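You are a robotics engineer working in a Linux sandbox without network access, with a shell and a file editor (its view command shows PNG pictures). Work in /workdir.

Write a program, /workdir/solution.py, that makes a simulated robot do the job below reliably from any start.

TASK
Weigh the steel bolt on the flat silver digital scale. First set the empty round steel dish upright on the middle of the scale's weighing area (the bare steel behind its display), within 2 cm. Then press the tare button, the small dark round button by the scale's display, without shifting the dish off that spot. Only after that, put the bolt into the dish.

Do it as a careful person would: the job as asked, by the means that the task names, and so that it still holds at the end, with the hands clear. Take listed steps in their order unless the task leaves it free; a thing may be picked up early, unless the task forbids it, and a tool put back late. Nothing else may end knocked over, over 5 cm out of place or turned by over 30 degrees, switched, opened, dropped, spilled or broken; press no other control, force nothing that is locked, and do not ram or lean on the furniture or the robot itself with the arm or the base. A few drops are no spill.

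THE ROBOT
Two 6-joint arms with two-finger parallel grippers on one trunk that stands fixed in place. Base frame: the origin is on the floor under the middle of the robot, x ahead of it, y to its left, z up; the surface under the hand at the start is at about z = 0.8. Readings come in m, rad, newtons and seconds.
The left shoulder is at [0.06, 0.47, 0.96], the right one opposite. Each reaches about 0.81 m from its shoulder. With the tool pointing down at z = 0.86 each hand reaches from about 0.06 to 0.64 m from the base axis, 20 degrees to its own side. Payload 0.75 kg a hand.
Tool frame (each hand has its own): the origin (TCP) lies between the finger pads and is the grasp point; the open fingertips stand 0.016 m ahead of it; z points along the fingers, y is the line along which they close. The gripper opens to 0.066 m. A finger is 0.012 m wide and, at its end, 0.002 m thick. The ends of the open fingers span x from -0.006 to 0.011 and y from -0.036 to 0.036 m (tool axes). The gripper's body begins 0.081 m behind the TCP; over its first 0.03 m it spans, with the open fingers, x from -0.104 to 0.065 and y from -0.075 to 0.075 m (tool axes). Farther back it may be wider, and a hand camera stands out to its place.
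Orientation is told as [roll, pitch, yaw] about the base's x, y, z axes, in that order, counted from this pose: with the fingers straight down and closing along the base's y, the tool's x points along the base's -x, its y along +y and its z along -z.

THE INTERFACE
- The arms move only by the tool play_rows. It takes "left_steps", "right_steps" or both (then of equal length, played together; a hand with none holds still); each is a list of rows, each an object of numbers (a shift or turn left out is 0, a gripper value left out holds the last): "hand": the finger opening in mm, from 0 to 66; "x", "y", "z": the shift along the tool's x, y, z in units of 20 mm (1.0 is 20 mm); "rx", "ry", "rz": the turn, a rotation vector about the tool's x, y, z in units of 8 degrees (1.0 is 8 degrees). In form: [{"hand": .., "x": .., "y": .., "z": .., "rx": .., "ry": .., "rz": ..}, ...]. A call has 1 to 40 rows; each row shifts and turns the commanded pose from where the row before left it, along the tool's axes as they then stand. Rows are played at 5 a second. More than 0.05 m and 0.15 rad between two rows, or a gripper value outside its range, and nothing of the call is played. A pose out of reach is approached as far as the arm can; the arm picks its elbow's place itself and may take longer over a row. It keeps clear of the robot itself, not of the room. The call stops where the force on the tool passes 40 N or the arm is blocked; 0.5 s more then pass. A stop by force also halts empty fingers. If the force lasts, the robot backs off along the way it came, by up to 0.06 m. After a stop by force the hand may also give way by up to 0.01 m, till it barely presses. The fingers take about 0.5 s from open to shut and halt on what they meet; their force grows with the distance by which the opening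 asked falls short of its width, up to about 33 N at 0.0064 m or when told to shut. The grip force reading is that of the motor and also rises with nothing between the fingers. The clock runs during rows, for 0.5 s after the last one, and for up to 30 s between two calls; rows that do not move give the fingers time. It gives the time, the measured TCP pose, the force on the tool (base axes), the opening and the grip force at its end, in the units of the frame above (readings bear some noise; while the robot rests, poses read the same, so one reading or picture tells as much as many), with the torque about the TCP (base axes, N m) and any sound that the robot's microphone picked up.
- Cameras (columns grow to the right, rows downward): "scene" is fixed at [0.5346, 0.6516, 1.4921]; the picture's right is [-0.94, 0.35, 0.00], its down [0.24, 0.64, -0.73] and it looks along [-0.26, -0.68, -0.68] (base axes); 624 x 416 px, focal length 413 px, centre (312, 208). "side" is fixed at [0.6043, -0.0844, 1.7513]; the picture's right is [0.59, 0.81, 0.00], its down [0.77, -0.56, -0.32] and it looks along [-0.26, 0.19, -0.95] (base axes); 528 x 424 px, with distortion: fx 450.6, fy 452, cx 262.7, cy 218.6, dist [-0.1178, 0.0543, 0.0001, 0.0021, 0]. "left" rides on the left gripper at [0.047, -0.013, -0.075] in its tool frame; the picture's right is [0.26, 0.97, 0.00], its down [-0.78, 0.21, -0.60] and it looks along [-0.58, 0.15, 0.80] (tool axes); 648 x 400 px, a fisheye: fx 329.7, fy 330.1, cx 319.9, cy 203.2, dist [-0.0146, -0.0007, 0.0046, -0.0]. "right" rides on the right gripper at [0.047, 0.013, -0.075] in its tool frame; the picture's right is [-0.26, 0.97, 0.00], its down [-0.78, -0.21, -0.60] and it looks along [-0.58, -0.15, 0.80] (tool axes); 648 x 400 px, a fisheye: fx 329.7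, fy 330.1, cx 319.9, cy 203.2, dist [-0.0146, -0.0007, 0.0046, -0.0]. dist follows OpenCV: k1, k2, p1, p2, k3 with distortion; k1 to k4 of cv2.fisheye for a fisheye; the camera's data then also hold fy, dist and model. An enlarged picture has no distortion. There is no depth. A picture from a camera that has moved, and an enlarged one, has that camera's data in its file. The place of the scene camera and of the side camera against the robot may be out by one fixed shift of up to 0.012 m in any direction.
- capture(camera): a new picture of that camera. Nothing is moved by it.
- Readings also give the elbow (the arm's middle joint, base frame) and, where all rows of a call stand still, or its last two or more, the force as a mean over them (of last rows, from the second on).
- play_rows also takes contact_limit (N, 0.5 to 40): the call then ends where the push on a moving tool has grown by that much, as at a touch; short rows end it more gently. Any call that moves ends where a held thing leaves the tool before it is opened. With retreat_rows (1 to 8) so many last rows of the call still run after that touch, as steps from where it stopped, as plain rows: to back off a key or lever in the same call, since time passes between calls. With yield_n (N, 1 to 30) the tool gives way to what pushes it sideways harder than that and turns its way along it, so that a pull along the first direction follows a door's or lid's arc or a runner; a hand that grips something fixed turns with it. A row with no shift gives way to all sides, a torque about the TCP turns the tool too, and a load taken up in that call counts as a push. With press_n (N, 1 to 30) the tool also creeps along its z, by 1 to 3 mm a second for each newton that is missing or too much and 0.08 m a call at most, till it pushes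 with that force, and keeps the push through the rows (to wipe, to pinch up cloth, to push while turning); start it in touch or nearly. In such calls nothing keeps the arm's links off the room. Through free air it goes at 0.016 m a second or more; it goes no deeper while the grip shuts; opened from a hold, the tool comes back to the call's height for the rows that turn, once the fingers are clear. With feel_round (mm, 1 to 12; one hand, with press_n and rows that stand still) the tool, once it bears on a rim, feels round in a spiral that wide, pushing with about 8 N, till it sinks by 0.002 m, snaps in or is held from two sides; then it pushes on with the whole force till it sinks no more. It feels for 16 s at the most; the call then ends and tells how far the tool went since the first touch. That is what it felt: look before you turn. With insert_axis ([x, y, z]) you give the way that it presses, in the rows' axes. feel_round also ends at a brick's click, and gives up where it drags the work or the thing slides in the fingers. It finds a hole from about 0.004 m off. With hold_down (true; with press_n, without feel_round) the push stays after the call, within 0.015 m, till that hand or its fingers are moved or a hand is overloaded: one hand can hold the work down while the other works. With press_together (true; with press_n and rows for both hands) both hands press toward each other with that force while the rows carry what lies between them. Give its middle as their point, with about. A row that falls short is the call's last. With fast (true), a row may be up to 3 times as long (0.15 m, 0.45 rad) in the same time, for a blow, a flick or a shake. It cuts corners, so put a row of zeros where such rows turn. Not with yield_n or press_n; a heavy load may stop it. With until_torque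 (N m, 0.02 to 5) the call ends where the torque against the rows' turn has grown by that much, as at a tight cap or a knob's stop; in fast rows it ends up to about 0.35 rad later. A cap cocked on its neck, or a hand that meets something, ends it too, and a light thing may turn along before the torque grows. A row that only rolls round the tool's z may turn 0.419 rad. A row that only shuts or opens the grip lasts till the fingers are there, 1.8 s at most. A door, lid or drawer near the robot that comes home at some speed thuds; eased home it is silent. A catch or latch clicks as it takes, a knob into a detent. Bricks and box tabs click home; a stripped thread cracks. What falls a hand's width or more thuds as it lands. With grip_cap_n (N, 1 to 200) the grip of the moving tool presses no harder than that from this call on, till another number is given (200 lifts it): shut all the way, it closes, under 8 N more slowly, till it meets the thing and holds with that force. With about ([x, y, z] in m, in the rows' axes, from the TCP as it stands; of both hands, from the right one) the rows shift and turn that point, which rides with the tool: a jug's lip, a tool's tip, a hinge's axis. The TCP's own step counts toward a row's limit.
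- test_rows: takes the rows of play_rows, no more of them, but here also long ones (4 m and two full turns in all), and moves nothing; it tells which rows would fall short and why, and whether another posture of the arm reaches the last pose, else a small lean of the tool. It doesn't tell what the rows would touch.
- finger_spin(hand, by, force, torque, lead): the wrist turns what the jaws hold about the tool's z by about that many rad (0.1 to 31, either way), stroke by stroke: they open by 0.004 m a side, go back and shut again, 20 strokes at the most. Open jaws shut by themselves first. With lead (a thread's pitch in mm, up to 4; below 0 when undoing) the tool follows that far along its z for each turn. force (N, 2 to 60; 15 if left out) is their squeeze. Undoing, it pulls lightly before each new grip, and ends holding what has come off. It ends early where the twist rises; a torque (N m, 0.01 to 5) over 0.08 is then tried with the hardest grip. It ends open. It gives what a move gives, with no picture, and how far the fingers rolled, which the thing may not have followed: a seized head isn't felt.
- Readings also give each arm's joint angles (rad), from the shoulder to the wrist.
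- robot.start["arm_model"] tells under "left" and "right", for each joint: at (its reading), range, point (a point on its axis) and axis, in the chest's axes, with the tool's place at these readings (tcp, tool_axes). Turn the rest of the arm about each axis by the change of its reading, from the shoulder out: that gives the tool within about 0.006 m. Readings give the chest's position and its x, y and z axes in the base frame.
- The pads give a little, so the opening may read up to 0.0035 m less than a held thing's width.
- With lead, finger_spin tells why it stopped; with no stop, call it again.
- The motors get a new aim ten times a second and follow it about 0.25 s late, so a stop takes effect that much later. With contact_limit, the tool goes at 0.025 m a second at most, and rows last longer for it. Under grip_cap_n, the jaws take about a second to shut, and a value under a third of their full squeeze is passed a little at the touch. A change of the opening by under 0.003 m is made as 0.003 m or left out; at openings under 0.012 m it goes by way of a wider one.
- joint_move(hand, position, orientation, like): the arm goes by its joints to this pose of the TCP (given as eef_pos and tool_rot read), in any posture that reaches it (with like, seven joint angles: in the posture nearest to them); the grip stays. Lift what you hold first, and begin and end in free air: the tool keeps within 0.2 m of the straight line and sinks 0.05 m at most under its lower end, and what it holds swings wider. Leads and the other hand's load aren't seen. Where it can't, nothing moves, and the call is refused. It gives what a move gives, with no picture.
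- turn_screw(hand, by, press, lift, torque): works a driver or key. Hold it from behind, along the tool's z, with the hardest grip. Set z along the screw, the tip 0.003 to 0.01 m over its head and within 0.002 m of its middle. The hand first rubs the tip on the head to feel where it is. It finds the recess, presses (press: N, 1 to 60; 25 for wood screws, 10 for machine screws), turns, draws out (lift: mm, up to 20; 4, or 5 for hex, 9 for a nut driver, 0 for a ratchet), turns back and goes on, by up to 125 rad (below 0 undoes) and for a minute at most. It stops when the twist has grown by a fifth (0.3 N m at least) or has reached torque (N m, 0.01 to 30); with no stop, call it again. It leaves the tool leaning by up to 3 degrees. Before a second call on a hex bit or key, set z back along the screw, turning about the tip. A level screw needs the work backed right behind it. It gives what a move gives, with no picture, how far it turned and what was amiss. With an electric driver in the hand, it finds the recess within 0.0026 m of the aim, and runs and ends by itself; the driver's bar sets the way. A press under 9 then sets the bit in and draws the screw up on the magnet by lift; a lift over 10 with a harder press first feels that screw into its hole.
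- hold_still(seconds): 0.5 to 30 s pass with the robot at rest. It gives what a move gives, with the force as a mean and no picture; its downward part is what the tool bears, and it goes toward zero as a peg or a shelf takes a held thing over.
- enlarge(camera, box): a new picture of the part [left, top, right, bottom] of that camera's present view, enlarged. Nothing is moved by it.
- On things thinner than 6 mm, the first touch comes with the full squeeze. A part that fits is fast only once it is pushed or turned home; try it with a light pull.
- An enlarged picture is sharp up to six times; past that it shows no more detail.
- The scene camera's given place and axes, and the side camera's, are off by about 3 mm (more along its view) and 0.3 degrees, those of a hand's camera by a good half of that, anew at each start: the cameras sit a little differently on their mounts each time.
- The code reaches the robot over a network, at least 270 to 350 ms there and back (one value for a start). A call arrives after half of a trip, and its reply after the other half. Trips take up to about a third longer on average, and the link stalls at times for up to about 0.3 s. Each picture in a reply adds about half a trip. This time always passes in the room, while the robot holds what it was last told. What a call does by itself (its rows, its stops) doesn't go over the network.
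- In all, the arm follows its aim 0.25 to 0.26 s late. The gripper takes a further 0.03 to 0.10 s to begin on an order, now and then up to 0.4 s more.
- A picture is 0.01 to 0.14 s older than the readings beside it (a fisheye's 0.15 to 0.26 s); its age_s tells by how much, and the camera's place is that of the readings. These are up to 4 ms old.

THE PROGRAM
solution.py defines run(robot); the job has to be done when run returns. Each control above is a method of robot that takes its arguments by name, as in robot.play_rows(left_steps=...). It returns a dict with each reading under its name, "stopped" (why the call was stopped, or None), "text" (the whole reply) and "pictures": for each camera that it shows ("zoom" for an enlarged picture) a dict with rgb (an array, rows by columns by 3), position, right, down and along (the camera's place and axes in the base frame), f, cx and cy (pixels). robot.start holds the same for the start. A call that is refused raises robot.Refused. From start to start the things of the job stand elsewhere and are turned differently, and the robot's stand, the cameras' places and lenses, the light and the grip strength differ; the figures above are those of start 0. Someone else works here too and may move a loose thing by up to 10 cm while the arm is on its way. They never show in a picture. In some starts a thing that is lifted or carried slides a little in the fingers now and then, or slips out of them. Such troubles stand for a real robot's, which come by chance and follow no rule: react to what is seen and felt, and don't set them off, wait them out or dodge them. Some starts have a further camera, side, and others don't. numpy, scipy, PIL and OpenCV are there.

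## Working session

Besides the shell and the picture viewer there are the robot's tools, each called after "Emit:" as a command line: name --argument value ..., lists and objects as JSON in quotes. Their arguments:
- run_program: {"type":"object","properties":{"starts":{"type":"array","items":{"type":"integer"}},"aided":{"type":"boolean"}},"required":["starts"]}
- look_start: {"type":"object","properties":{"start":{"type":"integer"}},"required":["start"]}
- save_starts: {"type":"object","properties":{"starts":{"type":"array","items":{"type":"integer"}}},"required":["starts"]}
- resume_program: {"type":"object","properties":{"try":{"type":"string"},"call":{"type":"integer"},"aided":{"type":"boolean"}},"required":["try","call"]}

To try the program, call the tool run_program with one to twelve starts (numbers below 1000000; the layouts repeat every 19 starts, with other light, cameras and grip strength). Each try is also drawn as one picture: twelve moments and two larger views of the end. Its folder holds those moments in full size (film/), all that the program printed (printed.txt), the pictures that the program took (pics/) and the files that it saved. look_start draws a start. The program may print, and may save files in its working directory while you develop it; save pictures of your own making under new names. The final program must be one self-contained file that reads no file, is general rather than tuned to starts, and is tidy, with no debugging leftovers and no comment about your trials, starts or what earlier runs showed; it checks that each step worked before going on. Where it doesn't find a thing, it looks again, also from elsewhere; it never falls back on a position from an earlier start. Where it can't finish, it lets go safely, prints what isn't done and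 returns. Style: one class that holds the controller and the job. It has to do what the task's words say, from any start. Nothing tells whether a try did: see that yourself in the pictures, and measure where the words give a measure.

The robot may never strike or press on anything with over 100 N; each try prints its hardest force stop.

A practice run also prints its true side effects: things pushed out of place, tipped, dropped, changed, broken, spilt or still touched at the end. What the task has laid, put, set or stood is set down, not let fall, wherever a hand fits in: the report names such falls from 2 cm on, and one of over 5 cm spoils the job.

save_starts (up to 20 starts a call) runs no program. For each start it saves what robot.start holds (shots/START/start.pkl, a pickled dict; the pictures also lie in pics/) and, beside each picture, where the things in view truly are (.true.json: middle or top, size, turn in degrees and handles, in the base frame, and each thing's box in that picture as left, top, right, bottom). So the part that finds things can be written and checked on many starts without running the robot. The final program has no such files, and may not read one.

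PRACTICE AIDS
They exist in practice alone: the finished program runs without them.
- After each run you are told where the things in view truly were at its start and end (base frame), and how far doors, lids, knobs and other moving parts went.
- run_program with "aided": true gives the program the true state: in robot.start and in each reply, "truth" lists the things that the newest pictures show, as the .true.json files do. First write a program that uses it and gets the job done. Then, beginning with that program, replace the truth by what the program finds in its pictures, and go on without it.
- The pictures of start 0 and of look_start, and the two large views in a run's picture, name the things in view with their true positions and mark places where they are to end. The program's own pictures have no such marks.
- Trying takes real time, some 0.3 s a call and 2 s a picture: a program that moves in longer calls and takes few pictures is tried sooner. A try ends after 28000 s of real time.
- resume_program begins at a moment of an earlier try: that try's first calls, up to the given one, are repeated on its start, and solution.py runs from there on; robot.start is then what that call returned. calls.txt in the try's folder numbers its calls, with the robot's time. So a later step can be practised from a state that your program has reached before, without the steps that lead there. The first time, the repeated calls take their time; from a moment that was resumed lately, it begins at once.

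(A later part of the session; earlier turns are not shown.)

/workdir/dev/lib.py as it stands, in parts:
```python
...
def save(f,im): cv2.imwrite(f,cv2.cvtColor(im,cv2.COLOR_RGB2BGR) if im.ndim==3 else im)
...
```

Emit:
run_program --starts '[91,92,93,94,95,96,97,98,99,100,101,102]'

```text
start 91: the program ran to its end; ended at 156 s after 94 calls; force stops 0; side effects: none; picture: runs/017_start91/film.png
truly, at the start (base frame, m): steel parts dish middle [0.308, -0.182, 0.821], turned -97.0 degrees; parts scale pan top [0.332, 0.0, 0.818], turned -90.0 degrees; parts scale tare button middle [0.228, -0.055, 0.819], slid to -0.0 (shut 0.0, open 0.002); bolt middle [0.389, 0.212, 0.809], turned -136.0 degrees; screw dish top [0.308, -0.182, 0.814], turned -97.0 degrees; parts scale middle [0.314, 0.0, 0.809], turned -90.0 degrees; nut middle [0.254, 0.19, 0.804], turned -90.0 degrees; valve housing middle [0.489, 0.122, 0.819], turned -89.0 degrees; valve housing middle [0.487, 0.216, 0.819], turned -88.0 degrees; code reader middle [0.538, -0.349, 0.883], turned -160.0 degrees; dust plug middle [0.562, 0.009, 0.835], turned -92.0 degrees; sponge middle [0.524, -0.24, 0.816]; part tray middle [0.524, 0.17, 0.808], turned -88.0 degrees; dust plug middle [0.559, -0.085, 0.835], turned -92.0 degrees; part tray middle [0.526, -0.05, 0.808], turned -92.0 degrees; valve housing middle [0.561, 0.124, 0.819], turned -89.0 degrees
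truly, at the end (base frame, m): steel parts dish middle [0.327, 0.002, 0.839], turned -51.0 degrees; parts scale pan top [0.332, 0.0, 0.818], turned -90.0 degrees; parts scale tare button middle [0.228, -0.055, 0.819], slid to -0.0 (shut 0.0, open 0.002); bolt middle [0.328, -0.004, 0.841], turned 117.0 degrees; screw dish top [0.327, 0.002, 0.832], turned -51.0 degrees; nut middle [0.254, 0.19, 0.804], turned -90.0 degrees; code reader middle [0.538, -0.349, 0.883], turned -160.0 degrees; cell lamp switch middle [0.545, 0.332, 0.867], turned to 90.0 degrees (shut 0.0, open 90.0); start button middle [0.545, 0.382, 0.862], slid to -0.0 (shut 0.0, open 0.004); reset button middle [0.545, 0.428, 0.862], slid to -0.0 (shut 0.0, open 0.004); shuttle switch middle [0.545, 0.482, 0.867], turned to 0.0 degrees (shut 0.0, open 90.0); valve housing middle [0.487, 0.216, 0.819], turned -88.0 degrees; bench emergency stop middle [0.553, 0.545, 0.899], slid to 0.0 (shut 0.0, open 0.007); sponge middle [0.524, -0.24, 0.816]; route card middle [0.54, -0.52, 0.801], turned -87.0 degrees; valve housing middle [0.559, 0.218, 0.819], turned -89.0 degrees
truly, parts that move: parts scale tare button slides from 0 (shut) to 2 (open) mm: -0 at the start, -0 to 2 on the way, -0 at the end; start button slides from 0 (shut) to 4 (open) mm: -0 at the start, -0 to -0 on the way, -0 at the end; cell lamp switch turns from 0 (shut) to 90 (open) degrees: 90 at the start, 90 to 90 on the way, 90 at the end; reset button slides from 0 (shut) to 4 (open) mm: -0 at the start, -0 to -0 on the way, -0 at the end; shuttle switch turns from 0 (shut) to 90 (open) degrees: 0 at the start, 0 to 0 on the way, 0 at the end; bench emergency stop slides from 0 (shut) to 7 (open) mm: 0 at the start, 0 to 0 on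 the way, 0 at the end
Done: the bolt is on the tared scale.

start 92: the program ran to its end; ended at 198 s after 121 calls; force stops 0; side effects: none; picture: runs/017_start92/film.png
truly, at the start (base frame, m): steel parts dish middle [0.487, -0.269, 0.821], turned -6.0 degrees; parts scale pan top [0.44, 0.05, 0.818], turned -90.0 degrees; parts scale tare button middle [0.336, -0.005, 0.819], slid to -0.0 (shut 0.0, open 0.002); bolt middle [0.479, 0.174, 0.809], turned -6.0 degrees; screw dish top [0.487, -0.269, 0.814], turned -6.0 degrees; parts scale middle [0.422, 0.05, 0.809], turned -90.0 degrees; nut middle [0.362, 0.24, 0.804], turned -90.0 degrees; valve housing middle [0.597, 0.172, 0.819], turned -89.0 degrees; code reader middle [0.646, -0.299, 0.883], turned -160.0 degrees; valve housing middle [0.595, 0.266, 0.819], turned -88.0 degrees; cell lamp switch middle [0.545, 0.382, 0.867], turned to 90.0 degrees (shut 0.0, open 90.0); sponge middle [0.632, -0.19, 0.816]; part tray middle [0.632, 0.22, 0.808], turned -88.0 degrees; part tray middle [0.634, 0.0, 0.808], turned -92.0 degrees; dust plug middle [0.67, 0.059, 0.835], turned -92.0 degrees; valve housing middle [0.669, 0.174, 0.819], turned -89.0 degrees
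truly, at the end (base frame, m): steel parts dish middle [0.439, 0.05, 0.839], turned 24.0 degrees; parts scale pan top [0.44, 0.05, 0.818], turned -90.0 degrees; parts scale tare button middle [0.336, -0.005, 0.819], slid to -0.0 (shut 0.0, open 0.002); bolt middle [0.441, 0.039, 0.841], turned -52.0 degrees; screw dish top [0.439, 0.05, 0.832], turned 24.0 degrees; nut middle [0.362, 0.24, 0.804], turned -90.0 degrees; cell lamp switch middle [0.545, 0.382, 0.867], turned to 90.0 degrees (shut 0.0, open 90.0); start button middle [0.545, 0.432, 0.862], slid to -0.0 (shut 0.0, open 0.004); reset button middle [0.545, 0.478, 0.862], slid to -0.0 (shut 0.0, open 0.004); shuttle switch middle [0.545, 0.532, 0.867], turned to 0.0 degrees (shut 0.0, open 90.0); bench emergency stop middle [0.553, 0.595, 0.899], slid to 0.0 (shut 0.0, open 0.007); route card middle [0.54, -0.47, 0.801], turned -87.0 degrees; valve housing middle [0.595, 0.266, 0.819], turned -88.0 degrees; code reader middle [0.646, -0.299, 0.883], turned -160.0 degrees
truly, parts that move: parts scale tare button slides from 0 (shut) to 2 (open) mm: -0 at the start, -0 to 2 on the way, -0 at the end; cell lamp switch turns from 0 (shut) to 90 (open) degrees: 90 at the start, 90 to 90 on the way, 90 at the end; start button slides from 0 (shut) to 4 (open) mm: -0 at the start, -0 to -0 on the way, -0 at the end; reset button slides from 0 (shut) to 4 (open) mm: -0 at the start, -0 to -0 on the way, -0 at the end; shuttle switch turns from 0 (shut) to 90 (open) degrees: 0 at the start, 0 to 0 on the way, 0 at the end; bench emergency stop slides from 0 (shut) to 7 (open) mm: 0 at the start, 0 to 0 on the way, 0 at the end; tools drawer slides from 0 (shut) to 400 (open) mm: 0 at the start, 0 to 0 on the way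, 0 at the end; ultrasonic bath timer knob turns from 0 (shut) to 270 (open) degrees: 0 at the start, 0 to 0 on the way, 0 at the end
Trouble: the bolt is no longer where it was
Done: the bolt is on the tared scale.

start 93: the program ran to its end; ended at 164 s after 98 calls; force stops 0; side effects: none; picture: runs/017_start93/film.png
truly, at the start (base frame, m): steel parts dish middle [0.44, -0.19, 0.821], turned -140.0 degrees; parts scale pan top [0.488, 0.05, 0.818], turned -90.0 degrees; parts scale tare button middle [0.384, -0.005, 0.819], slid to -0.0 (shut 0.0, open 0.002); bolt middle [0.527, 0.301, 0.809], turned 150.0 degrees; screw dish top [0.44, -0.19, 0.814], turned -140.0 degrees; parts scale middle [0.47, 0.05, 0.809], turned -90.0 degrees; nut middle [0.41, 0.24, 0.804], turned -90.0 degrees; valve housing middle [0.645, 0.172, 0.819], turned -89.0 degrees; valve housing middle [0.643, 0.266, 0.819], turned -88.0 degrees; cell lamp switch middle [0.595, 0.382, 0.867], turned to 90.0 degrees (shut 0.0, open 90.0); part tray middle [0.682, 0.0, 0.808], turned -92.0 degrees; sponge middle [0.68, -0.19, 0.816]; code reader middle [0.694, -0.299, 0.883], turned -160.0 degrees; part tray middle [0.68, 0.22, 0.808], turned -88.0 degrees; dust plug middle [0.718, 0.059, 0.835], turned -92.0 degrees; valve housing middle [0.72, 0.046, 0.819], turned -92.0 degrees
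truly, at the end (base frame, m): steel parts dish middle [0.484, 0.047, 0.839], turned -102.0 degrees; parts scale pan top [0.488, 0.05, 0.818], turned -90.0 degrees; parts scale tare button middle [0.384, -0.005, 0.819], slid to -0.0 (shut 0.0, open 0.002); bolt middle [0.478, 0.038, 0.841], turned 130.0 degrees; screw dish top [0.484, 0.047, 0.832], turned -102.0 degrees; nut middle [0.41, 0.24, 0.804], turned -90.0 degrees; cell lamp switch middle [0.595, 0.382, 0.867], turned to 90.0 degrees (shut 0.0, open 90.0); start button middle [0.595, 0.432, 0.862], slid to -0.0 (shut 0.0, open 0.004); reset button middle [0.595, 0.478, 0.862], slid to -0.0 (shut 0.0, open 0.004); shuttle switch middle [0.595, 0.532, 0.867], turned to 0.0 degrees (shut 0.0, open 90.0); route card middle [0.59, -0.47, 0.801], turned -87.0 degrees
truly, parts that move: parts scale tare button slides from 0 (shut) to 2 (open) mm: -0 at the start, -0 to 2 on the way, -0 at the end; cell lamp switch turns from 0 (shut) to 90 (open) degrees: 90 at the start, 90 to 90 on the way, 90 at the end; start button slides from 0 (shut) to 4 (open) mm: -0 at the start, -0 to -0 on the way, -0 at the end; reset button slides from 0 (shut) to 4 (open) mm: -0 at the start, -0 to -0 on the way, -0 at the end; shuttle switch turns from 0 (shut) to 90 (open) degrees: 0 at the start, 0 to 0 on the way, 0 at the end; bench emergency stop slides from 0 (shut) to 7 (open) mm: 0 at the start, 0 to 0 on the way, 0 at the end; tools drawer slides from 0 (shut) to 400 (open) mm: 0 at the start, 0 to 0 on the way, 0 at the end
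Done: the bolt is on the tared scale.

start 94: the program ran to its end; ended at 169 s after 102 calls; force stops 0; side effects: none; picture: runs/017_start94/film.png
truly, at the start (base frame, m): steel parts dish middle [0.322, -0.17, 0.821], turned 135.0 degrees; parts scale pan top [0.32, 0.1, 0.818], turned -90.0 degrees; parts scale tare button middle [0.216, 0.045, 0.819], slid to -0.0 (shut 0.0, open 0.002); bolt middle [0.248, 0.378, 0.809], turned -43.0 degrees; screw dish top [0.322, -0.17, 0.814], turned 135.0 degrees; valve housing middle [0.477, 0.222, 0.819], turned -89.0 degrees; parts scale middle [0.302, 0.1, 0.809], turned -90.0 degrees; valve housing middle [0.475, 0.316, 0.819], turned -89.0 degrees; nut middle [0.242, 0.29, 0.804], turned -90.0 degrees; part tray middle [0.512, 0.27, 0.808], turned -89.0 degrees; code reader middle [0.526, -0.249, 0.883], turned -160.0 degrees; sponge middle [0.512, -0.14, 0.816]; valve housing middle [0.549, 0.224, 0.819], turned -89.0 degrees; dust plug middle [0.55, 0.109, 0.835], turned -92.0 degrees; valve housing middle [0.547, 0.318, 0.819], turned -89.0 degrees; valve housing middle [0.552, 0.096, 0.819], turned -92.0 degrees
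truly, at the end (base frame, m): steel parts dish middle [0.322, 0.101, 0.839], turned 162.0 degrees; parts scale pan top [0.32, 0.1, 0.818], turned -90.0 degrees; parts scale tare button middle [0.216, 0.045, 0.819], slid to -0.0 (shut 0.0, open 0.002); bolt middle [0.323, 0.1, 0.841], turned -55.0 degrees; screw dish top [0.322, 0.101, 0.832], turned 162.0 degrees; nut middle [0.242, 0.29, 0.804], turned -90.0 degrees; valve housing middle [0.475, 0.316, 0.819], turned -89.0 degrees; code reader middle [0.526, -0.249, 0.883], turned -160.0 degrees; valve housing middle [0.477, 0.222, 0.819], turned -89.0 degrees; parts scale middle [0.302, 0.1, 0.809], turned -90.0 degrees; part tray middle [0.512, 0.27, 0.808], turned -89.0 degrees; reset button middle [0.545, 0.528, 0.862], slid to -0.0 (shut 0.0, open 0.004); valve housing middle [0.547, 0.318, 0.819], turned -89.0 degrees; route card middle [0.54, -0.42, 0.801], turned -87.0 degrees; shuttle switch middle [0.545, 0.582, 0.867], turned to 0.0 degrees (shut 0.0, open 90.0); valve housing middle [0.549, 0.224, 0.819], turned -89.0 degrees
truly, parts that move: parts scale tare button slides from 0 (shut) to 2 (open) mm: -0 at the start, -0 to 2 on the way, -0 at the end; start button slides from 0 (shut) to 4 (open) mm: -0 at the start, -0 to -0 on the way, -0 at the end; shuttle switch turns from 0 (shut) to 90 (open) degrees: 0 at the start, 0 to 0 on the way, 0 at the end; cell lamp switch turns from 0 (shut) to 90 (open) degrees: 90 at the start, 90 to 90 on the way, 90 at the end; tools drawer slides from 0 (shut) to 400 (open) mm: 0 at the start, 0 to 0 on the way, 0 at the end; reset button slides from 0 (shut) to 4 (open) mm: -0 at the start, -0 to -0 on the way, -0 at the end
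Done: the bolt is on the tared scale.

start 95: the program ran to its end; ended at 185 s after 106 calls; force stops 0; side effects: none; picture: runs/017_start95/film.png
truly, at the start (base frame, m): steel parts dish middle [0.395, -0.187, 0.821], turned -95.0 degrees; parts scale pan top [0.468, 0.1, 0.818], turned -90.0 degrees; parts scale tare button middle [0.364, 0.045, 0.819], slid to -0.0 (shut 0.0, open 0.002); bolt middle [0.489, 0.315, 0.809], turned 70.0 degrees; screw dish top [0.395, -0.187, 0.814], turned -95.0 degrees; nut middle [0.39, 0.29, 0.804], turned -90.0 degrees; parts scale middle [0.45, 0.1, 0.809], turned -90.0 degrees; valve housing middle [0.625, 0.222, 0.819], turned -89.0 degrees; valve housing middle [0.623, 0.316, 0.819], turned -89.0 degrees; cell lamp switch middle [0.595, 0.432, 0.867], turned to 90.0 degrees (shut 0.0, open 90.0); part tray middle [0.66, 0.27, 0.808], turned -89.0 degrees; valve housing middle [0.697, 0.224, 0.819], turned -89.0 degrees; dust plug middle [0.698, 0.109, 0.835], turned -92.0 degrees; start button middle [0.595, 0.482, 0.862], slid to -0.0 (shut 0.0, open 0.004); part tray middle [0.662, 0.05, 0.808], turned -92.0 degrees; valve housing middle [0.695, 0.318, 0.819], turned -89.0 degrees
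truly, at the end (base frame, m): steel parts dish middle [0.47, 0.104, 0.839], turned -68.0 degrees; parts scale pan top [0.468, 0.1, 0.818], turned -90.0 degrees; parts scale tare button middle [0.364, 0.045, 0.819], slid to -0.0 (shut 0.0, open 0.002); bolt middle [0.47, 0.107, 0.841], turned -41.0 degrees; screw dish top [0.47, 0.104, 0.832], turned -68.0 degrees; nut middle [0.39, 0.29, 0.804], turned -90.0 degrees; cell lamp switch middle [0.595, 0.432, 0.867], turned to 90.0 degrees (shut 0.0, open 90.0); start button middle [0.595, 0.482, 0.862], slid to -0.0 (shut 0.0, open 0.004); parts scale middle [0.45, 0.1, 0.809], turned -90.0 degrees; reset button middle [0.595, 0.528, 0.862], slid to -0.0 (shut 0.0, open 0.004); route card middle [0.59, -0.42, 0.801], turned -87.0 degrees
truly, parts that move: parts scale tare button slides from 0 (shut) to 2 (open) mm: -0 at the start, -0 to 1.9 on the way, -0 at the end; cell lamp switch turns from 0 (shut) to 90 (open) degrees: 90 at the start, 90 to 90 on the way, 90 at the end; start button slides from 0 (shut) to 4 (open) mm: -0 at the start, -0 to -0 on the way, -0 at the end; reset button slides from 0 (shut) to 4 (open) mm: -0 at the start, -0 to -0 on the way, -0 at the end; tools drawer slides from 0 (shut) to 400 (open) mm: 0 at the start, 0 to 0 on the way, 0 at the end; spares drawer slides from 0 (shut) to 400 (open) mm: 0 at the start, 0 to 0 on the way, 0 at the end; shuttle switch turns from 0 (shut) to 90 (open) degrees: 0 at the start, 0 to 0 on the way, 0 at the end
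Trouble: the dish is no longer where it was
Done: the bolt is on the tared scale.

start 96: the program ran to its end; ended at 161 s after 96 calls; force stops 0; side effects: none; picture: runs/017_start96/film.png
truly, at the start (base frame, m): steel parts dish middle [0.42, -0.2, 0.821], turned -139.0 degrees; parts scale pan top [0.456, 0.05, 0.818], turned -90.0 degrees; parts scale tare button middle [0.352, -0.005, 0.819], slid to -0.0 (shut 0.0, open 0.002); bolt middle [0.521, 0.205, 0.809], turned -57.0 degrees; screw dish top [0.42, -0.2, 0.814], turned -139.0 degrees; nut middle [0.378, 0.24, 0.804], turned -90.0 degrees; parts scale middle [0.438, 0.05, 0.809], turned -90.0 degrees; code reader middle [0.662, -0.299, 0.883], turned -160.0 degrees; sponge middle [0.648, -0.19, 0.816]; valve housing middle [0.613, 0.172, 0.819], turned -89.0 degrees; cell lamp switch middle [0.545, 0.382, 0.867], turned to 90.0 degrees (shut 0.0, open 90.0); valve housing middle [0.611, 0.266, 0.819], turned -88.0 degrees; part tray middle [0.648, 0.22, 0.808], turned -88.0 degrees; start button middle [0.545, 0.432, 0.862], slid to -0.0 (shut 0.0, open 0.004); route card middle [0.54, -0.47, 0.801], turned -87.0 degrees; dust plug middle [0.683, -0.035, 0.835], turned -92.0 degrees
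truly, at the end (base frame, m): steel parts dish middle [0.453, 0.047, 0.839], turned -97.0 degrees; parts scale pan top [0.456, 0.05, 0.818], turned -90.0 degrees; parts scale tare button middle [0.352, -0.005, 0.819], slid to -0.0 (shut 0.0, open 0.002); bolt middle [0.447, 0.044, 0.841], turned -50.0 degrees; screw dish top [0.453, 0.047, 0.832], turned -97.0 degrees; nut middle [0.378, 0.24, 0.804], turned -90.0 degrees; cell lamp switch middle [0.545, 0.382, 0.867], turned to 90.0 degrees (shut 0.0, open 90.0); route card middle [0.54, -0.47, 0.801], turned -87.0 degrees
truly, parts that move: parts scale tare button slides from 0 (shut) to 2 (open) mm: -0 at the start, -0 to 1.5 on the way, -0 at the end; cell lamp switch turns from 0 (shut) to 90 (open) degrees: 90 at the start, 90 to 90 on the way, 90 at the end; start button slides from 0 (shut) to 4 (open) mm: -0 at the start, -0 to -0 on the way, -0 at the end; tools drawer slides from 0 (shut) to 400 (open) mm: 0 at the start, 0 to 0 on the way, 0 at the end; reset button slides from 0 (shut) to 4 (open) mm: -0 at the start, -0 to -0 on the way, -0 at the end
Done: the bolt is on the tared scale.

start 97: the program ran to its end; ended at 202 s after 112 calls; force stops 0; side effects: none; picture: runs/017_start97/film.png
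truly, at the start (base frame, m): steel parts dish middle [0.39, -0.132, 0.821], turned 179.0 degrees; parts scale pan top [0.458, 0.05, 0.818], turned -90.0 degrees; parts scale tare button middle [0.354, -0.005, 0.819], slid to -0.0 (shut 0.0, open 0.002); bolt middle [0.458, 0.304, 0.809], turned -80.0 degrees; screw dish top [0.39, -0.132, 0.814], turned 179.0 degrees; parts scale middle [0.44, 0.05, 0.809], turned -90.0 degrees; nut middle [0.38, 0.24, 0.804], turned -90.0 degrees; valve housing middle [0.615, 0.172, 0.819], turned -89.0 degrees; cell lamp switch middle [0.545, 0.382, 0.867], turned to 90.0 degrees (shut 0.0, open 90.0); valve housing middle [0.613, 0.266, 0.819], turned -88.0 degrees; part tray middle [0.65, 0.22, 0.808], turned -88.0 degrees; start button middle [0.545, 0.432, 0.862], slid to -0.0 (shut 0.0, open 0.004); dust plug middle [0.688, 0.059, 0.835], turned -92.0 degrees; part tray middle [0.652, 0.0, 0.808], turned -92.0 degrees; valve housing middle [0.687, 0.174, 0.819], turned -89.0 degrees; valve housing middle [0.69, 0.046, 0.819], turned -92.0 degrees
truly, at the end (base frame, m): steel parts dish middle [0.458, 0.055, 0.839], turned -131.0 degrees; parts scale pan top [0.458, 0.05, 0.818], turned -90.0 degrees; parts scale tare button middle [0.354, -0.005, 0.819], slid to -0.0 (shut 0.0, open 0.002); bolt middle [0.456, 0.053, 0.841], turned -51.0 degrees; screw dish top [0.458, 0.055, 0.832], turned -131.0 degrees; nut middle [0.38, 0.24, 0.804], turned -90.0 degrees; cell lamp switch middle [0.545, 0.382, 0.867], turned to 90.0 degrees (shut 0.0, open 90.0); start button middle [0.545, 0.432, 0.862], slid to -0.0 (shut 0.0, open 0.004); reset button middle [0.545, 0.478, 0.862], slid to -0.0 (shut 0.0, open 0.004); shuttle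 switch middle [0.545, 0.532, 0.867], turned to 0.0 degrees (shut 0.0, open 90.0); bench emergency stop middle [0.553, 0.595, 0.899], slid to 0.0 (shut 0.0, open 0.007); route card middle [0.54, -0.47, 0.801], turned -87.0 degrees
truly, parts that move: parts scale tare button slides from 0 (shut) to 2 (open) mm: -0 at the start, -0 to 2 on the way, -0 at the end; cell lamp switch turns from 0 (shut) to 90 (open) degrees: 90 at the start, 90 to 90 on the way, 90 at the end; start button slides from 0 (shut) to 4 (open) mm: -0 at the start, -0 to -0 on the way, -0 at the end; reset button slides from 0 (shut) to 4 (open) mm: -0 at the start, -0 to -0 on the way, -0 at the end; shuttle switch turns from 0 (shut) to 90 (open) degrees: 0 at the start, 0 to 0 on the way, 0 at the end; bench emergency stop slides from 0 (shut) to 7 (open) mm: 0 at the start, 0 to 0 on the way, 0 at the end; tools drawer slides from 0 (shut) to 400 (open) mm: 0 at the start, 0 to 0 on the way, 0 at the end
Trouble: stopped in row 11 (right hand): the held thing left the tool; the commanded pose is now the measured one
Done: the bolt is on the tared scale.

start 98: the program ran to its end; ended at 197 s after 122 calls; force stops 0; side effects: none; picture: runs/017_start98/film.png
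truly, at the start (base frame, m): steel parts dish middle [0.332, -0.245, 0.821], turned 106.0 degrees; parts scale pan top [0.321, 0.05, 0.818], turned -90.0 degrees; parts scale tare button middle [0.217, -0.005, 0.819], slid to -0.0 (shut 0.0, open 0.002); bolt middle [0.341, 0.21, 0.809], turned -64.0 degrees; screw dish top [0.332, -0.245, 0.814], turned 106.0 degrees; parts scale middle [0.303, 0.05, 0.809], turned -90.0 degrees; code reader middle [0.527, -0.299, 0.883], turned -160.0 degrees; sponge middle [0.513, -0.19, 0.816]; nut middle [0.243, 0.24, 0.804], turned -90.0 degrees; valve housing middle [0.478, 0.172, 0.819], turned -89.0 degrees; dust plug middle [0.551, 0.059, 0.835], turned -92.0 degrees; part tray middle [0.515, 0.0, 0.808], turned -92.0 degrees; dust plug middle [0.548, -0.035, 0.835], turned -92.0 degrees; valve housing middle [0.549, -0.048, 0.819], turned -92.0 degrees; valve housing middle [0.553, 0.046, 0.819], turned -92.0 degrees; valve housing middle [0.476, 0.266, 0.819], turned -88.0 degrees
truly, at the end (base frame, m): steel parts dish middle [0.318, 0.05, 0.839], turned 156.0 degrees; parts scale pan top [0.321, 0.05, 0.818], turned -90.0 degrees; parts scale tare button middle [0.217, -0.005, 0.819], slid to -0.0 (shut 0.0, open 0.002); bolt middle [0.314, 0.052, 0.841], turned -63.0 degrees; screw dish top [0.318, 0.05, 0.832], turned 156.0 degrees; nut middle [0.243, 0.24, 0.804], turned -90.0 degrees; code reader middle [0.527, -0.299, 0.883], turned -160.0 degrees; valve housing middle [0.476, 0.266, 0.819], turned -88.0 degrees; cell lamp switch middle [0.545, 0.382, 0.867], turned to 90.0 degrees (shut 0.0, open 90.0); start button middle [0.545, 0.432, 0.862], slid to -0.0 (shut 0.0, open 0.004); reset button middle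 [0.545, 0.478, 0.862], slid to -0.0 (shut 0.0, open 0.004); shuttle switch middle [0.545, 0.532, 0.867], turned to 0.0 degrees (shut 0.0, open 90.0); valve housing middle [0.478, 0.172, 0.819], turned -89.0 degrees; part tray middle [0.513, 0.22, 0.808], turned -88.0 degrees; valve housing middle [0.548, 0.268, 0.819], turned -89.0 degrees; route card middle [0.54, -0.47, 0.801], turned -87.0 degrees
truly, parts that move: parts scale tare button slides from 0 (shut) to 2 (open) mm: -0 at the start, -0 to 2 on the way, -0 at the end; cell lamp switch turns from 0 (shut) to 90 (open) degrees: 90 at the start, 90 to 90 on the way, 90 at the end; start button slides from 0 (shut) to 4 (open) mm: -0 at the start, -0 to -0 on the way, -0 at the end; reset button slides from 0 (shut) to 4 (open) mm: -0 at the start, -0 to -0 on the way, -0 at the end; shuttle switch turns from 0 (shut) to 90 (open) degrees: 0 at the start, 0 to 0 on the way, 0 at the end; tools drawer slides from 0 (shut) to 400 (open) mm: 0 at the start, 0 to 0 on the way, 0 at the end
Trouble: stopped in row 5 (left hand): the held thing left the tool; the commanded pose is now the measured one
Done: the bolt is on the tared scale.

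start 99: the program ran to its end; ended at 165 s after 97 calls; force stops 0; side effects: none; picture: runs/017_start99/film.png
truly, at the start (base frame, m): steel parts dish middle [0.321, -0.282, 0.821], turned 69.0 degrees; parts scale pan top [0.317, 0.0, 0.818], turned -90.0 degrees; parts scale tare button middle [0.213, -0.055, 0.819], slid to -0.0 (shut 0.0, open 0.002); bolt middle [0.354, 0.187, 0.809], turned -79.0 degrees; screw dish top [0.321, -0.282, 0.814], turned 69.0 degrees; code reader middle [0.523, -0.349, 0.883], turned -160.0 degrees; parts scale middle [0.299, 0.0, 0.809], turned -90.0 degrees; nut middle [0.239, 0.19, 0.804], turned -90.0 degrees; sponge middle [0.509, -0.24, 0.816]; valve housing middle [0.474, 0.122, 0.819], turned -89.0 degrees; valve housing middle [0.472, 0.216, 0.819], turned -88.0 degrees; dust plug middle [0.547, 0.009, 0.835], turned -92.0 degrees; part tray middle [0.509, 0.17, 0.808], turned -88.0 degrees; part tray middle [0.511, -0.05, 0.808], turned -92.0 degrees; valve housing middle [0.546, 0.124, 0.819], turned -89.0 degrees; valve housing middle [0.549, -0.004, 0.819], turned -92.0 degrees
truly, at the end (base frame, m): steel parts dish middle [0.323, 0.004, 0.839], turned 98.0 degrees; parts scale pan top [0.317, 0.0, 0.818], turned -90.0 degrees; parts scale tare button middle [0.213, -0.055, 0.819], slid to -0.0 (shut 0.0, open 0.002); bolt middle [0.319, 0.009, 0.841], turned -61.0 degrees; screw dish top [0.323, 0.004, 0.832], turned 98.0 degrees; nut middle [0.239, 0.19, 0.804], turned -90.0 degrees; code reader middle [0.523, -0.349, 0.883], turned -160.0 degrees; start button middle [0.545, 0.382, 0.862], slid to -0.0 (shut 0.0, open 0.004); reset button middle [0.545, 0.428, 0.862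], slid to -0.0 (shut 0.0, open 0.004); valve housing middle [0.472, 0.216, 0.819], turned -88.0 degrees; shuttle switch middle [0.545, 0.482, 0.867], turned to 0.0 degrees (shut 0.0, open 90.0); sponge middle [0.509, -0.24, 0.816]; valve housing middle [0.544, 0.218, 0.819], turned -89.0 degrees; valve housing middle [0.474, 0.122, 0.819], turned -89.0 degrees; part tray middle [0.509, 0.17, 0.808], turned -88.0 degrees; route card middle [0.54, -0.52, 0.801], turned -87.0 degrees
truly, parts that move: parts scale tare button slides from 0 (shut) to 2 (open) mm: -0 at the start, -0 to 2 on the way, -0 at the end; start button slides from 0 (shut) to 4 (open) mm: -0 at the start, -0 to -0 on the way, -0 at the end; cell lamp switch turns from 0 (shut) to 90 (open) degrees: 90 at the start, 90 to 90 on the way, 90 at the end; reset button slides from 0 (shut) to 4 (open) mm: -0 at the start, -0 to -0 on the way, -0 at the end; shuttle switch turns from 0 (shut) to 90 (open) degrees: 0 at the start, 0 to 0 on the way, 0 at the end; bench emergency stop slides from 0 (shut) to 7 (open) mm: 0 at the start, 0 to 0 on the way, 0 at the end; tools drawer slides from 0 (shut) to 400 (open) mm: 0 at the start, 0 to 0 on the way, 0 at the end
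Done: the bolt is on the tared scale.

start 100: the program ran to its end; ended at 202 s after 115 calls; force stops 0; side effects: none; picture: runs/017_start100/film.png
truly, at the start (base frame, m): steel parts dish middle [0.454, -0.282, 0.821], turned -65.0 degrees; parts scale pan top [0.532, 0.0, 0.818], turned -90.0 degrees; parts scale tare button middle [0.428, -0.055, 0.819], slid to -0.0 (shut 0.0, open 0.002); bolt middle [0.583, 0.262, 0.81], turned 105.0 degrees; screw dish top [0.454, -0.282, 0.814], turned -65.0 degrees; nut middle [0.454, 0.19, 0.804], turned -90.0 degrees; parts scale middle [0.514, 0.0, 0.809], turned -90.0 degrees; cell lamp switch middle [0.595, 0.332, 0.867], turned to 90.0 degrees (shut 0.0, open 90.0); valve housing middle [0.689, 0.122, 0.819], turned -89.0 degrees; start button middle [0.595, 0.382, 0.862], slid to -0.0 (shut 0.0, open 0.004); valve housing middle [0.687, 0.216, 0.819], turned -89.0 degrees; reset button middle [0.595, 0.428, 0.862], slid to -0.0 (shut 0.0, open 0.004); code reader middle [0.738, -0.349, 0.883], turned -160.0 degrees
truly, at the end (base frame, m): steel parts dish middle [0.532, 0.001, 0.839], turned -27.0 degrees; parts scale pan top [0.532, 0.0, 0.818], turned -90.0 degrees; parts scale tare button middle [0.428, -0.055, 0.819], slid to -0.0 (shut 0.0, open 0.002); bolt middle [0.524, 0.01, 0.841], turned 134.0 degrees; screw dish top [0.532, 0.001, 0.832], turned -27.0 degrees; nut middle [0.454, 0.19, 0.804], turned -90.0 degrees; cell lamp switch middle [0.595, 0.332, 0.867], turned to 90.0 degrees (shut 0.0, open 90.0); start button middle [0.595, 0.382, 0.862], slid to -0.0 (shut 0.0, open 0.004); reset button middle [0.595, 0.428, 0.862], slid to -0.0 (shut 0.0, open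 0.004); shuttle switch middle [0.595, 0.482, 0.867], turned to 0.0 degrees (shut 0.0, open 90.0); bench emergency stop middle [0.603, 0.545, 0.899], slid to 0.0 (shut 0.0, open 0.007)
truly, parts that move: parts scale tare button slides from 0 (shut) to 2 (open) mm: -0 at the start, -0 to 2 on the way, -0 at the end; cell lamp switch turns from 0 (shut) to 90 (open) degrees: 90 at the start, 90 to 90 on the way, 90 at the end; start button slides from 0 (shut) to 4 (open) mm: -0 at the start, -0 to -0 on the way, -0 at the end; reset button slides from 0 (shut) to 4 (open) mm: -0 at the start, -0 to -0 on the way, -0 at the end; shuttle switch turns from 0 (shut) to 90 (open) degrees: 0 at the start, 0 to 0 on the way, 0 at the end; bench emergency stop slides from 0 (shut) to 7 (open) mm: 0 at the start, 0 to 0 on the way, 0 at the end; tools drawer slides from 0 (shut) to 400 (open) mm: 0 at the start, 0 to 0 on the way, 0 at the end; spares drawer slides from 0 (shut) to 400 (open) mm: 0 at the start, 0 to 0 on the way, 0 at the end
Trouble: stopped in row 2 (right hand): the held thing left the tool; the commanded pose is now the measured one
Done: the bolt is on the tared scale.

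start 101: the program ran to its end; ended at 233 s after 138 calls; force stops 0; side effects: none; picture: runs/017_start101/film.png
truly, at the start (base frame, m): steel parts dish middle [0.373, -0.138, 0.821], turned -92.0 degrees; parts scale pan top [0.452, 0.05, 0.818], turned -90.0 degrees; parts scale tare button middle [0.348, -0.005, 0.819], slid to -0.0 (shut 0.0, open 0.002); bolt middle [0.329, 0.181, 0.809], turned -51.0 degrees; screw dish top [0.373, -0.138, 0.814], turned -92.0 degrees; parts scale middle [0.434, 0.05, 0.809], turned -90.0 degrees; nut middle [0.374, 0.24, 0.804], turned -90.0 degrees; sponge middle [0.644, -0.19, 0.816]; code reader middle [0.658, -0.299, 0.883], turned -160.0 degrees; part tray middle [0.646, 0.0, 0.808], turned -92.0 degrees; dust plug middle [0.679, -0.035, 0.835], turned -92.0 degrees; valve housing middle [0.68, -0.048, 0.819], turned -92.0 degrees; valve housing middle [0.609, 0.172, 0.819], turned -89.0 degrees; dust plug middle [0.682, 0.059, 0.835], turned -92.0 degrees
truly, at the end (base frame, m): steel parts dish middle [0.459, 0.05, 0.839], turned -24.0 degrees; parts scale pan top [0.452, 0.05, 0.818], turned -90.0 degrees; parts scale tare button middle [0.348, -0.005, 0.819], slid to -0.0 (shut 0.0, open 0.002); bolt middle [0.466, 0.05, 0.841], turned -46.0 degrees; screw dish top [0.459, 0.05, 0.832], turned -24.0 degrees; nut middle [0.374, 0.24, 0.804], turned -90.0 degrees; cell lamp switch middle [0.545, 0.382, 0.867], turned to 90.0 degrees (shut 0.0, open 90.0); start button middle [0.545, 0.432, 0.862], slid to -0.0 (shut 0.0, open 0.004); reset button middle [0.545, 0.478, 0.862], slid to -0.0 (shut 0.0, open 0.004); shuttle switch middle [0.545, 0.532, 0.867], turned to 0.0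 degrees (shut 0.0, open 90.0); route card middle [0.54, -0.47, 0.801], turned -87.0 degrees
truly, parts that move: parts scale tare button slides from 0 (shut) to 2 (open) mm: -0 at the start, -0 to 2 on the way, -0 at the end; cell lamp switch turns from 0 (shut) to 90 (open) degrees: 90 at the start, 90 to 90 on the way, 90 at the end; start button slides from 0 (shut) to 4 (open) mm: -0 at the start, -0 to -0 on the way, -0 at the end; reset button slides from 0 (shut) to 4 (open) mm: -0 at the start, -0 to -0 on the way, -0 at the end; shuttle switch turns from 0 (shut) to 90 (open) degrees: 0 at the start, 0 to 0 on the way, 0 at the end; bench emergency stop slides from 0 (shut) to 7 (open) mm: 0 at the start, 0 to 0 on the way, 0 at the end; tools drawer slides from 0 (shut) to 400 (open) mm: 0 at the start, 0 to 0 on the way, 0 at the end
Trouble: the dish is no longer where it was
Done: the bolt is on the tared scale.

start 102: the program ran to its end; ended at 181 s after 105 calls; force stops 0; side effects: none; picture: runs/017_start102/film.png
truly, at the start (base frame, m): steel parts dish middle [0.459, -0.241, 0.821], turned -167.0 degrees; parts scale pan top [0.475, 0.05, 0.818], turned -90.0 degrees; parts scale tare button middle [0.371, -0.005, 0.819], slid to -0.0 (shut 0.0, open 0.002); bolt middle [0.45, 0.226, 0.809], turned 14.0 degrees; screw dish top [0.459, -0.241, 0.814], turned -167.0 degrees; parts scale middle [0.457, 0.05, 0.809], turned -90.0 degrees; nut middle [0.397, 0.24, 0.804], turned -90.0 degrees; code reader middle [0.681, -0.299, 0.883], turned -160.0 degrees; valve housing middle [0.632, 0.172, 0.819], turned -89.0 degrees; sponge middle [0.667, -0.19, 0.816]; valve housing middle [0.63, 0.266, 0.819], turned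 -88.0 degrees; cell lamp switch middle [0.595, 0.382, 0.867], turned to 90.0 degrees (shut 0.0, open 90.0); part tray middle [0.667, 0.22, 0.808], turned -88.0 degrees; route card middle [0.59, -0.47, 0.801], turned -87.0 degrees; part tray middle [0.669, 0.0, 0.808], turned -92.0 degrees; dust plug middle [0.705, 0.059, 0.835], turned -92.0 degrees
truly, at the end (base frame, m): steel parts dish middle [0.465, 0.049, 0.839], turned -131.0 degrees; parts scale pan top [0.475, 0.05, 0.818], turned -90.0 degrees; parts scale tare button middle [0.371, -0.005, 0.819], slid to -0.0 (shut 0.0, open 0.002); bolt middle [0.462, 0.043, 0.841], turned -49.0 degrees; screw dish top [0.465, 0.049, 0.832], turned -131.0 degrees; nut middle [0.397, 0.24, 0.804], turned -90.0 degrees; cell lamp switch middle [0.595, 0.382, 0.867], turned to 90.0 degrees (shut 0.0, open 90.0); start button middle [0.595, 0.432, 0.862], slid to -0.0 (shut 0.0, open 0.004); reset button middle [0.595, 0.478, 0.862], slid to -0.0 (shut 0.0, open 0.004); shuttle switch middle [0.595, 0.532, 0.867], turned to 0.0 degrees (shut 0.0, open 90.0); bench emergency stop middle [0.603, 0.595, 0.899], slid to 0.0 (shut 0.0, open 0.007); route card middle [0.59, -0.47, 0.801], turned -87.0 degrees
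truly, parts that move: parts scale tare button slides from 0 (shut) to 2 (open) mm: -0 at the start, -0 to 2 on the way, -0 at the end; cell lamp switch turns from 0 (shut) to 90 (open) degrees: 90 at the start, 90 to 90 on the way, 90 at the end; start button slides from 0 (shut) to 4 (open) mm: -0 at the start, -0 to -0 on the way, -0 at the end; reset button slides from 0 (shut) to 4 (open) mm: -0 at the start, -0 to -0 on the way, -0 at the end; shuttle switch turns from 0 (shut) to 90 (open) degrees: 0 at the start, 0 to 0 on the way, 0 at the end; bench emergency stop slides from 0 (shut) to 7 (open) mm: 0 at the start, 0 to 0 on the way, 0 at the end; tools drawer slides from 0 (shut) to 400 (open) mm: 0 at the start, 0 to 0 on the way, 0 at the end; spares drawer slides from 0 (shut) to 400 (open) mm: 0 at the start, 0 to 0 on the way, 0 at the end
Trouble: the dish is no longer where it was
Done: the bolt is on the tared scale.
```

View /workdir/runs/017_start96/film.png

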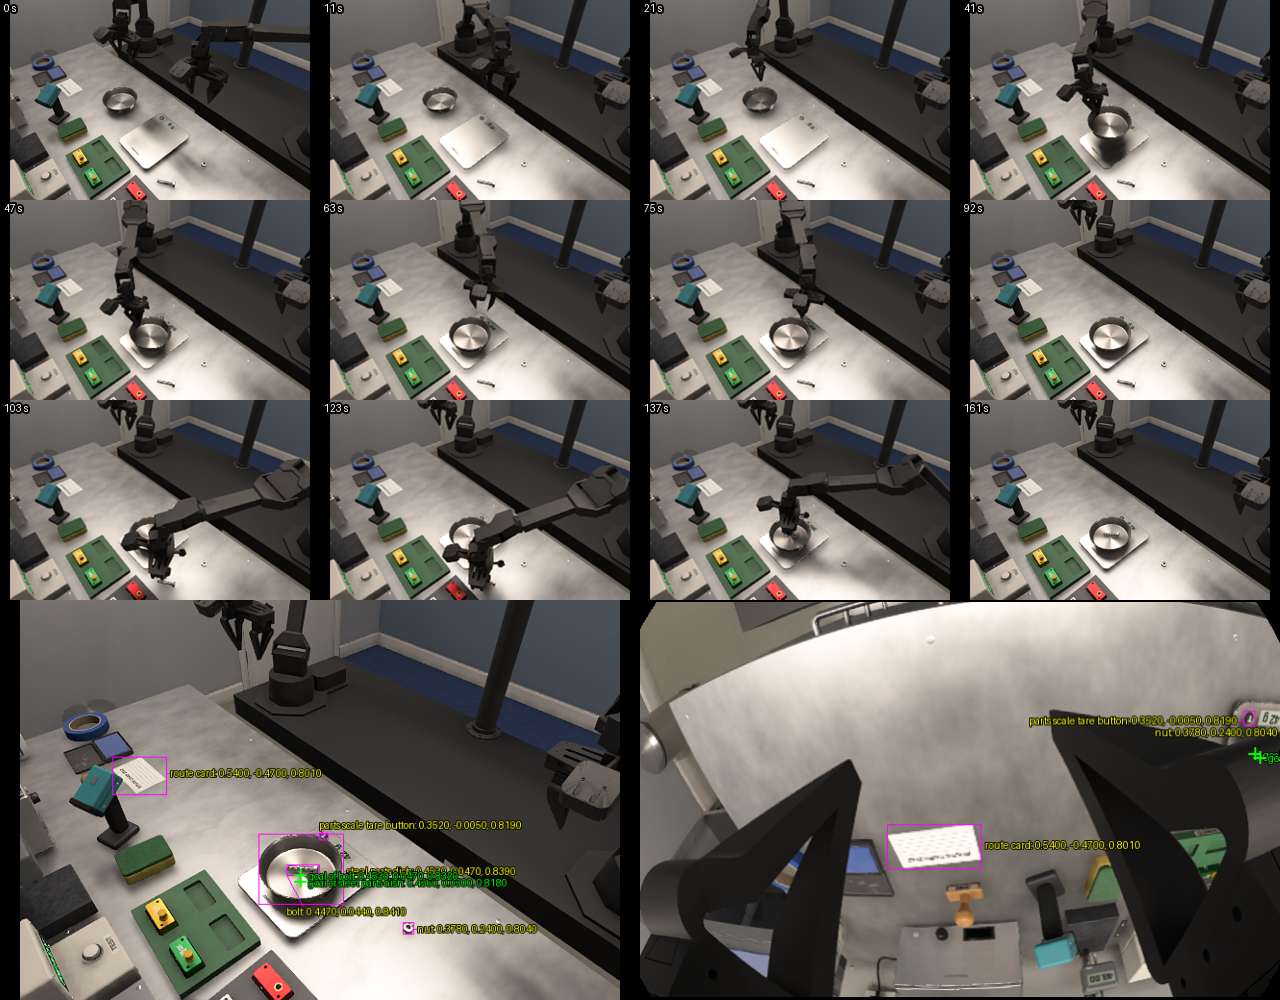

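```bash
cd /workdir; ls runs/017_start96 runs/017_start96/pics; grep -n -i "click" runs/017_start*/calls.txt | cut -c1-220 | head -30; sed -n 1,8p runs/017_start96/calls.txt | cut -c1-200
```

```text
runs/017_start96:
calls.txt
film
film.png
pics
printed.txt
solution.py

runs/017_start96/pics:
000_left.json
000_left.png
000_right.json
000_right.png
000_scene.json
000_scene.png
000_side.json
000_side.png
004_scene.json
004_scene.png
006_right.json
006_right.png
009_scene.json
009_scene.png
011_right.json
011_right.png
014_right.json
014_right.png
028_scene.json
028_scene.png
043_right.json
043_right.png
046_right.json
046_right.png
065_right.json
065_right.png
067_scene.json
067_scene.png
069_left.json
069_left.png
070_zoom.json
070_zoom.png
073_left.json
073_left.png
074_zoom.json
074_zoom.png
077_left.json
077_left.png
078_zoom.json
078_zoom.png
098_left.json
098_left.png
117_left.json
117_left.png
118_zoom.json
118_zoom.png
1 2.9 s play_rows
2 5.7 s play_rows
3 6.0 s capture
4 10.7 s play_rows
5 11.0 s capture
6 15.6 s play_rows
7 15.9 s capture
8 18.8 s play_rows
```

```bash
cd /workdir; cat > dev/disp.py <<'E'
import sys,glob,json,re,numpy as np,cv2
from PIL import Image
fs=sorted(glob.glob(f'runs/{sys.argv[1]}_start*'),key=lambda s:int(s.split('start')[1]))
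tiles=[]
for d in fs:
    ps=sorted(p for p in glob.glob(d+'/pics/*.png') if re.search(r'_(left|right)\.png',p))
    im=np.array(Image.open(ps[-1]).convert('RGB'))
    im=cv2.rotate(im,cv2.ROTATE_180)[40:340,150:500].copy()
    cv2.putText(im,d.split('start')[1],(4,22),0,0.8,(255,0,0),2)
    tiles.append(im)
while len(tiles)%4: tiles.append(tiles[0]*0)
Image.fromarray(np.vstack([np.hstack(tiles[i:i+4]) for i in range(0,len(tiles),4)])).save('dev/m2.png')
E
python3 dev/disp.py 017
```

```text
(no output)
```

View /workdir/dev/m2.png

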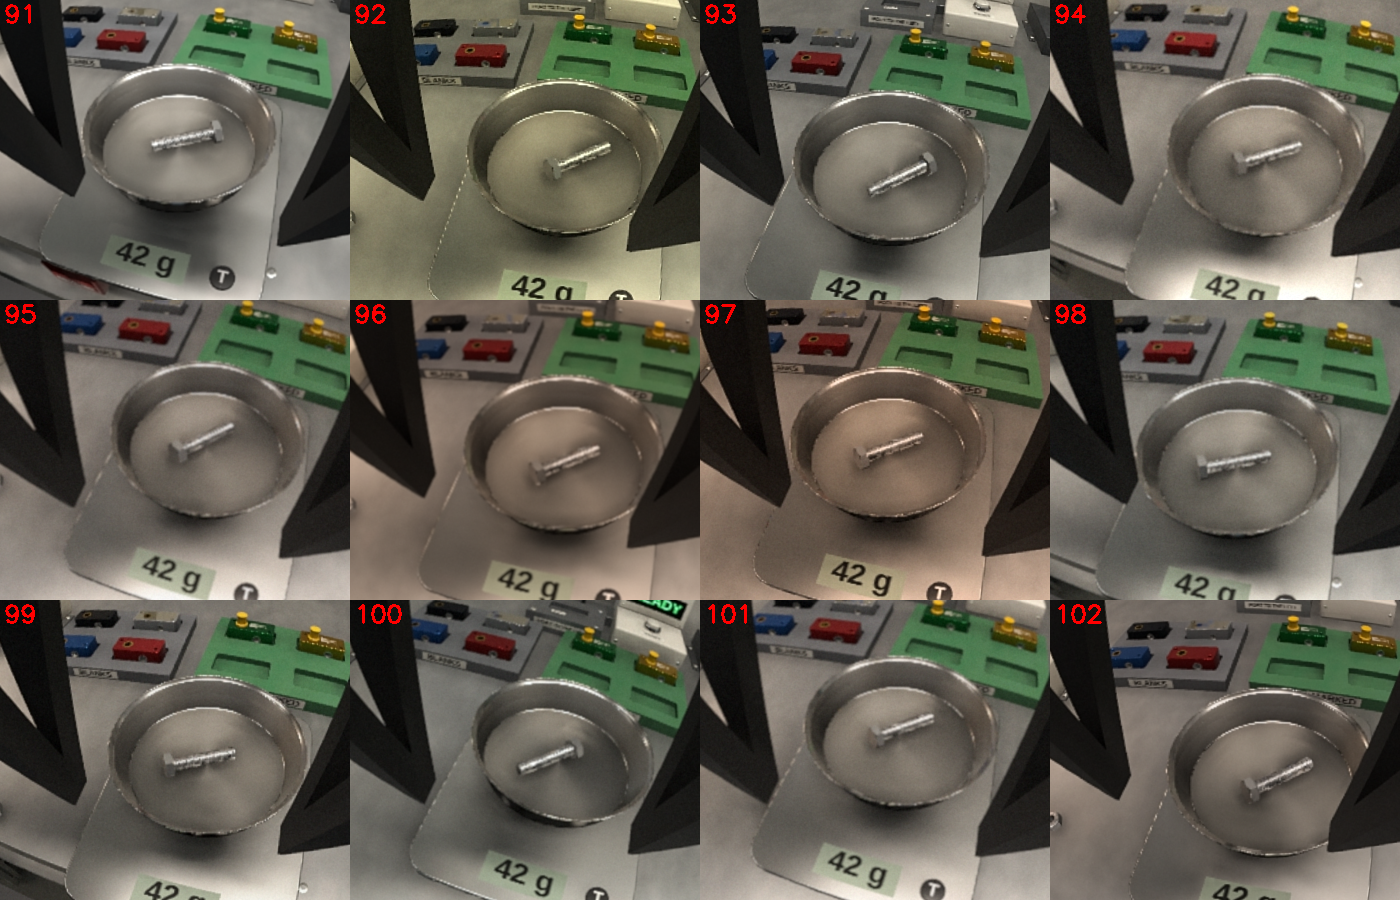

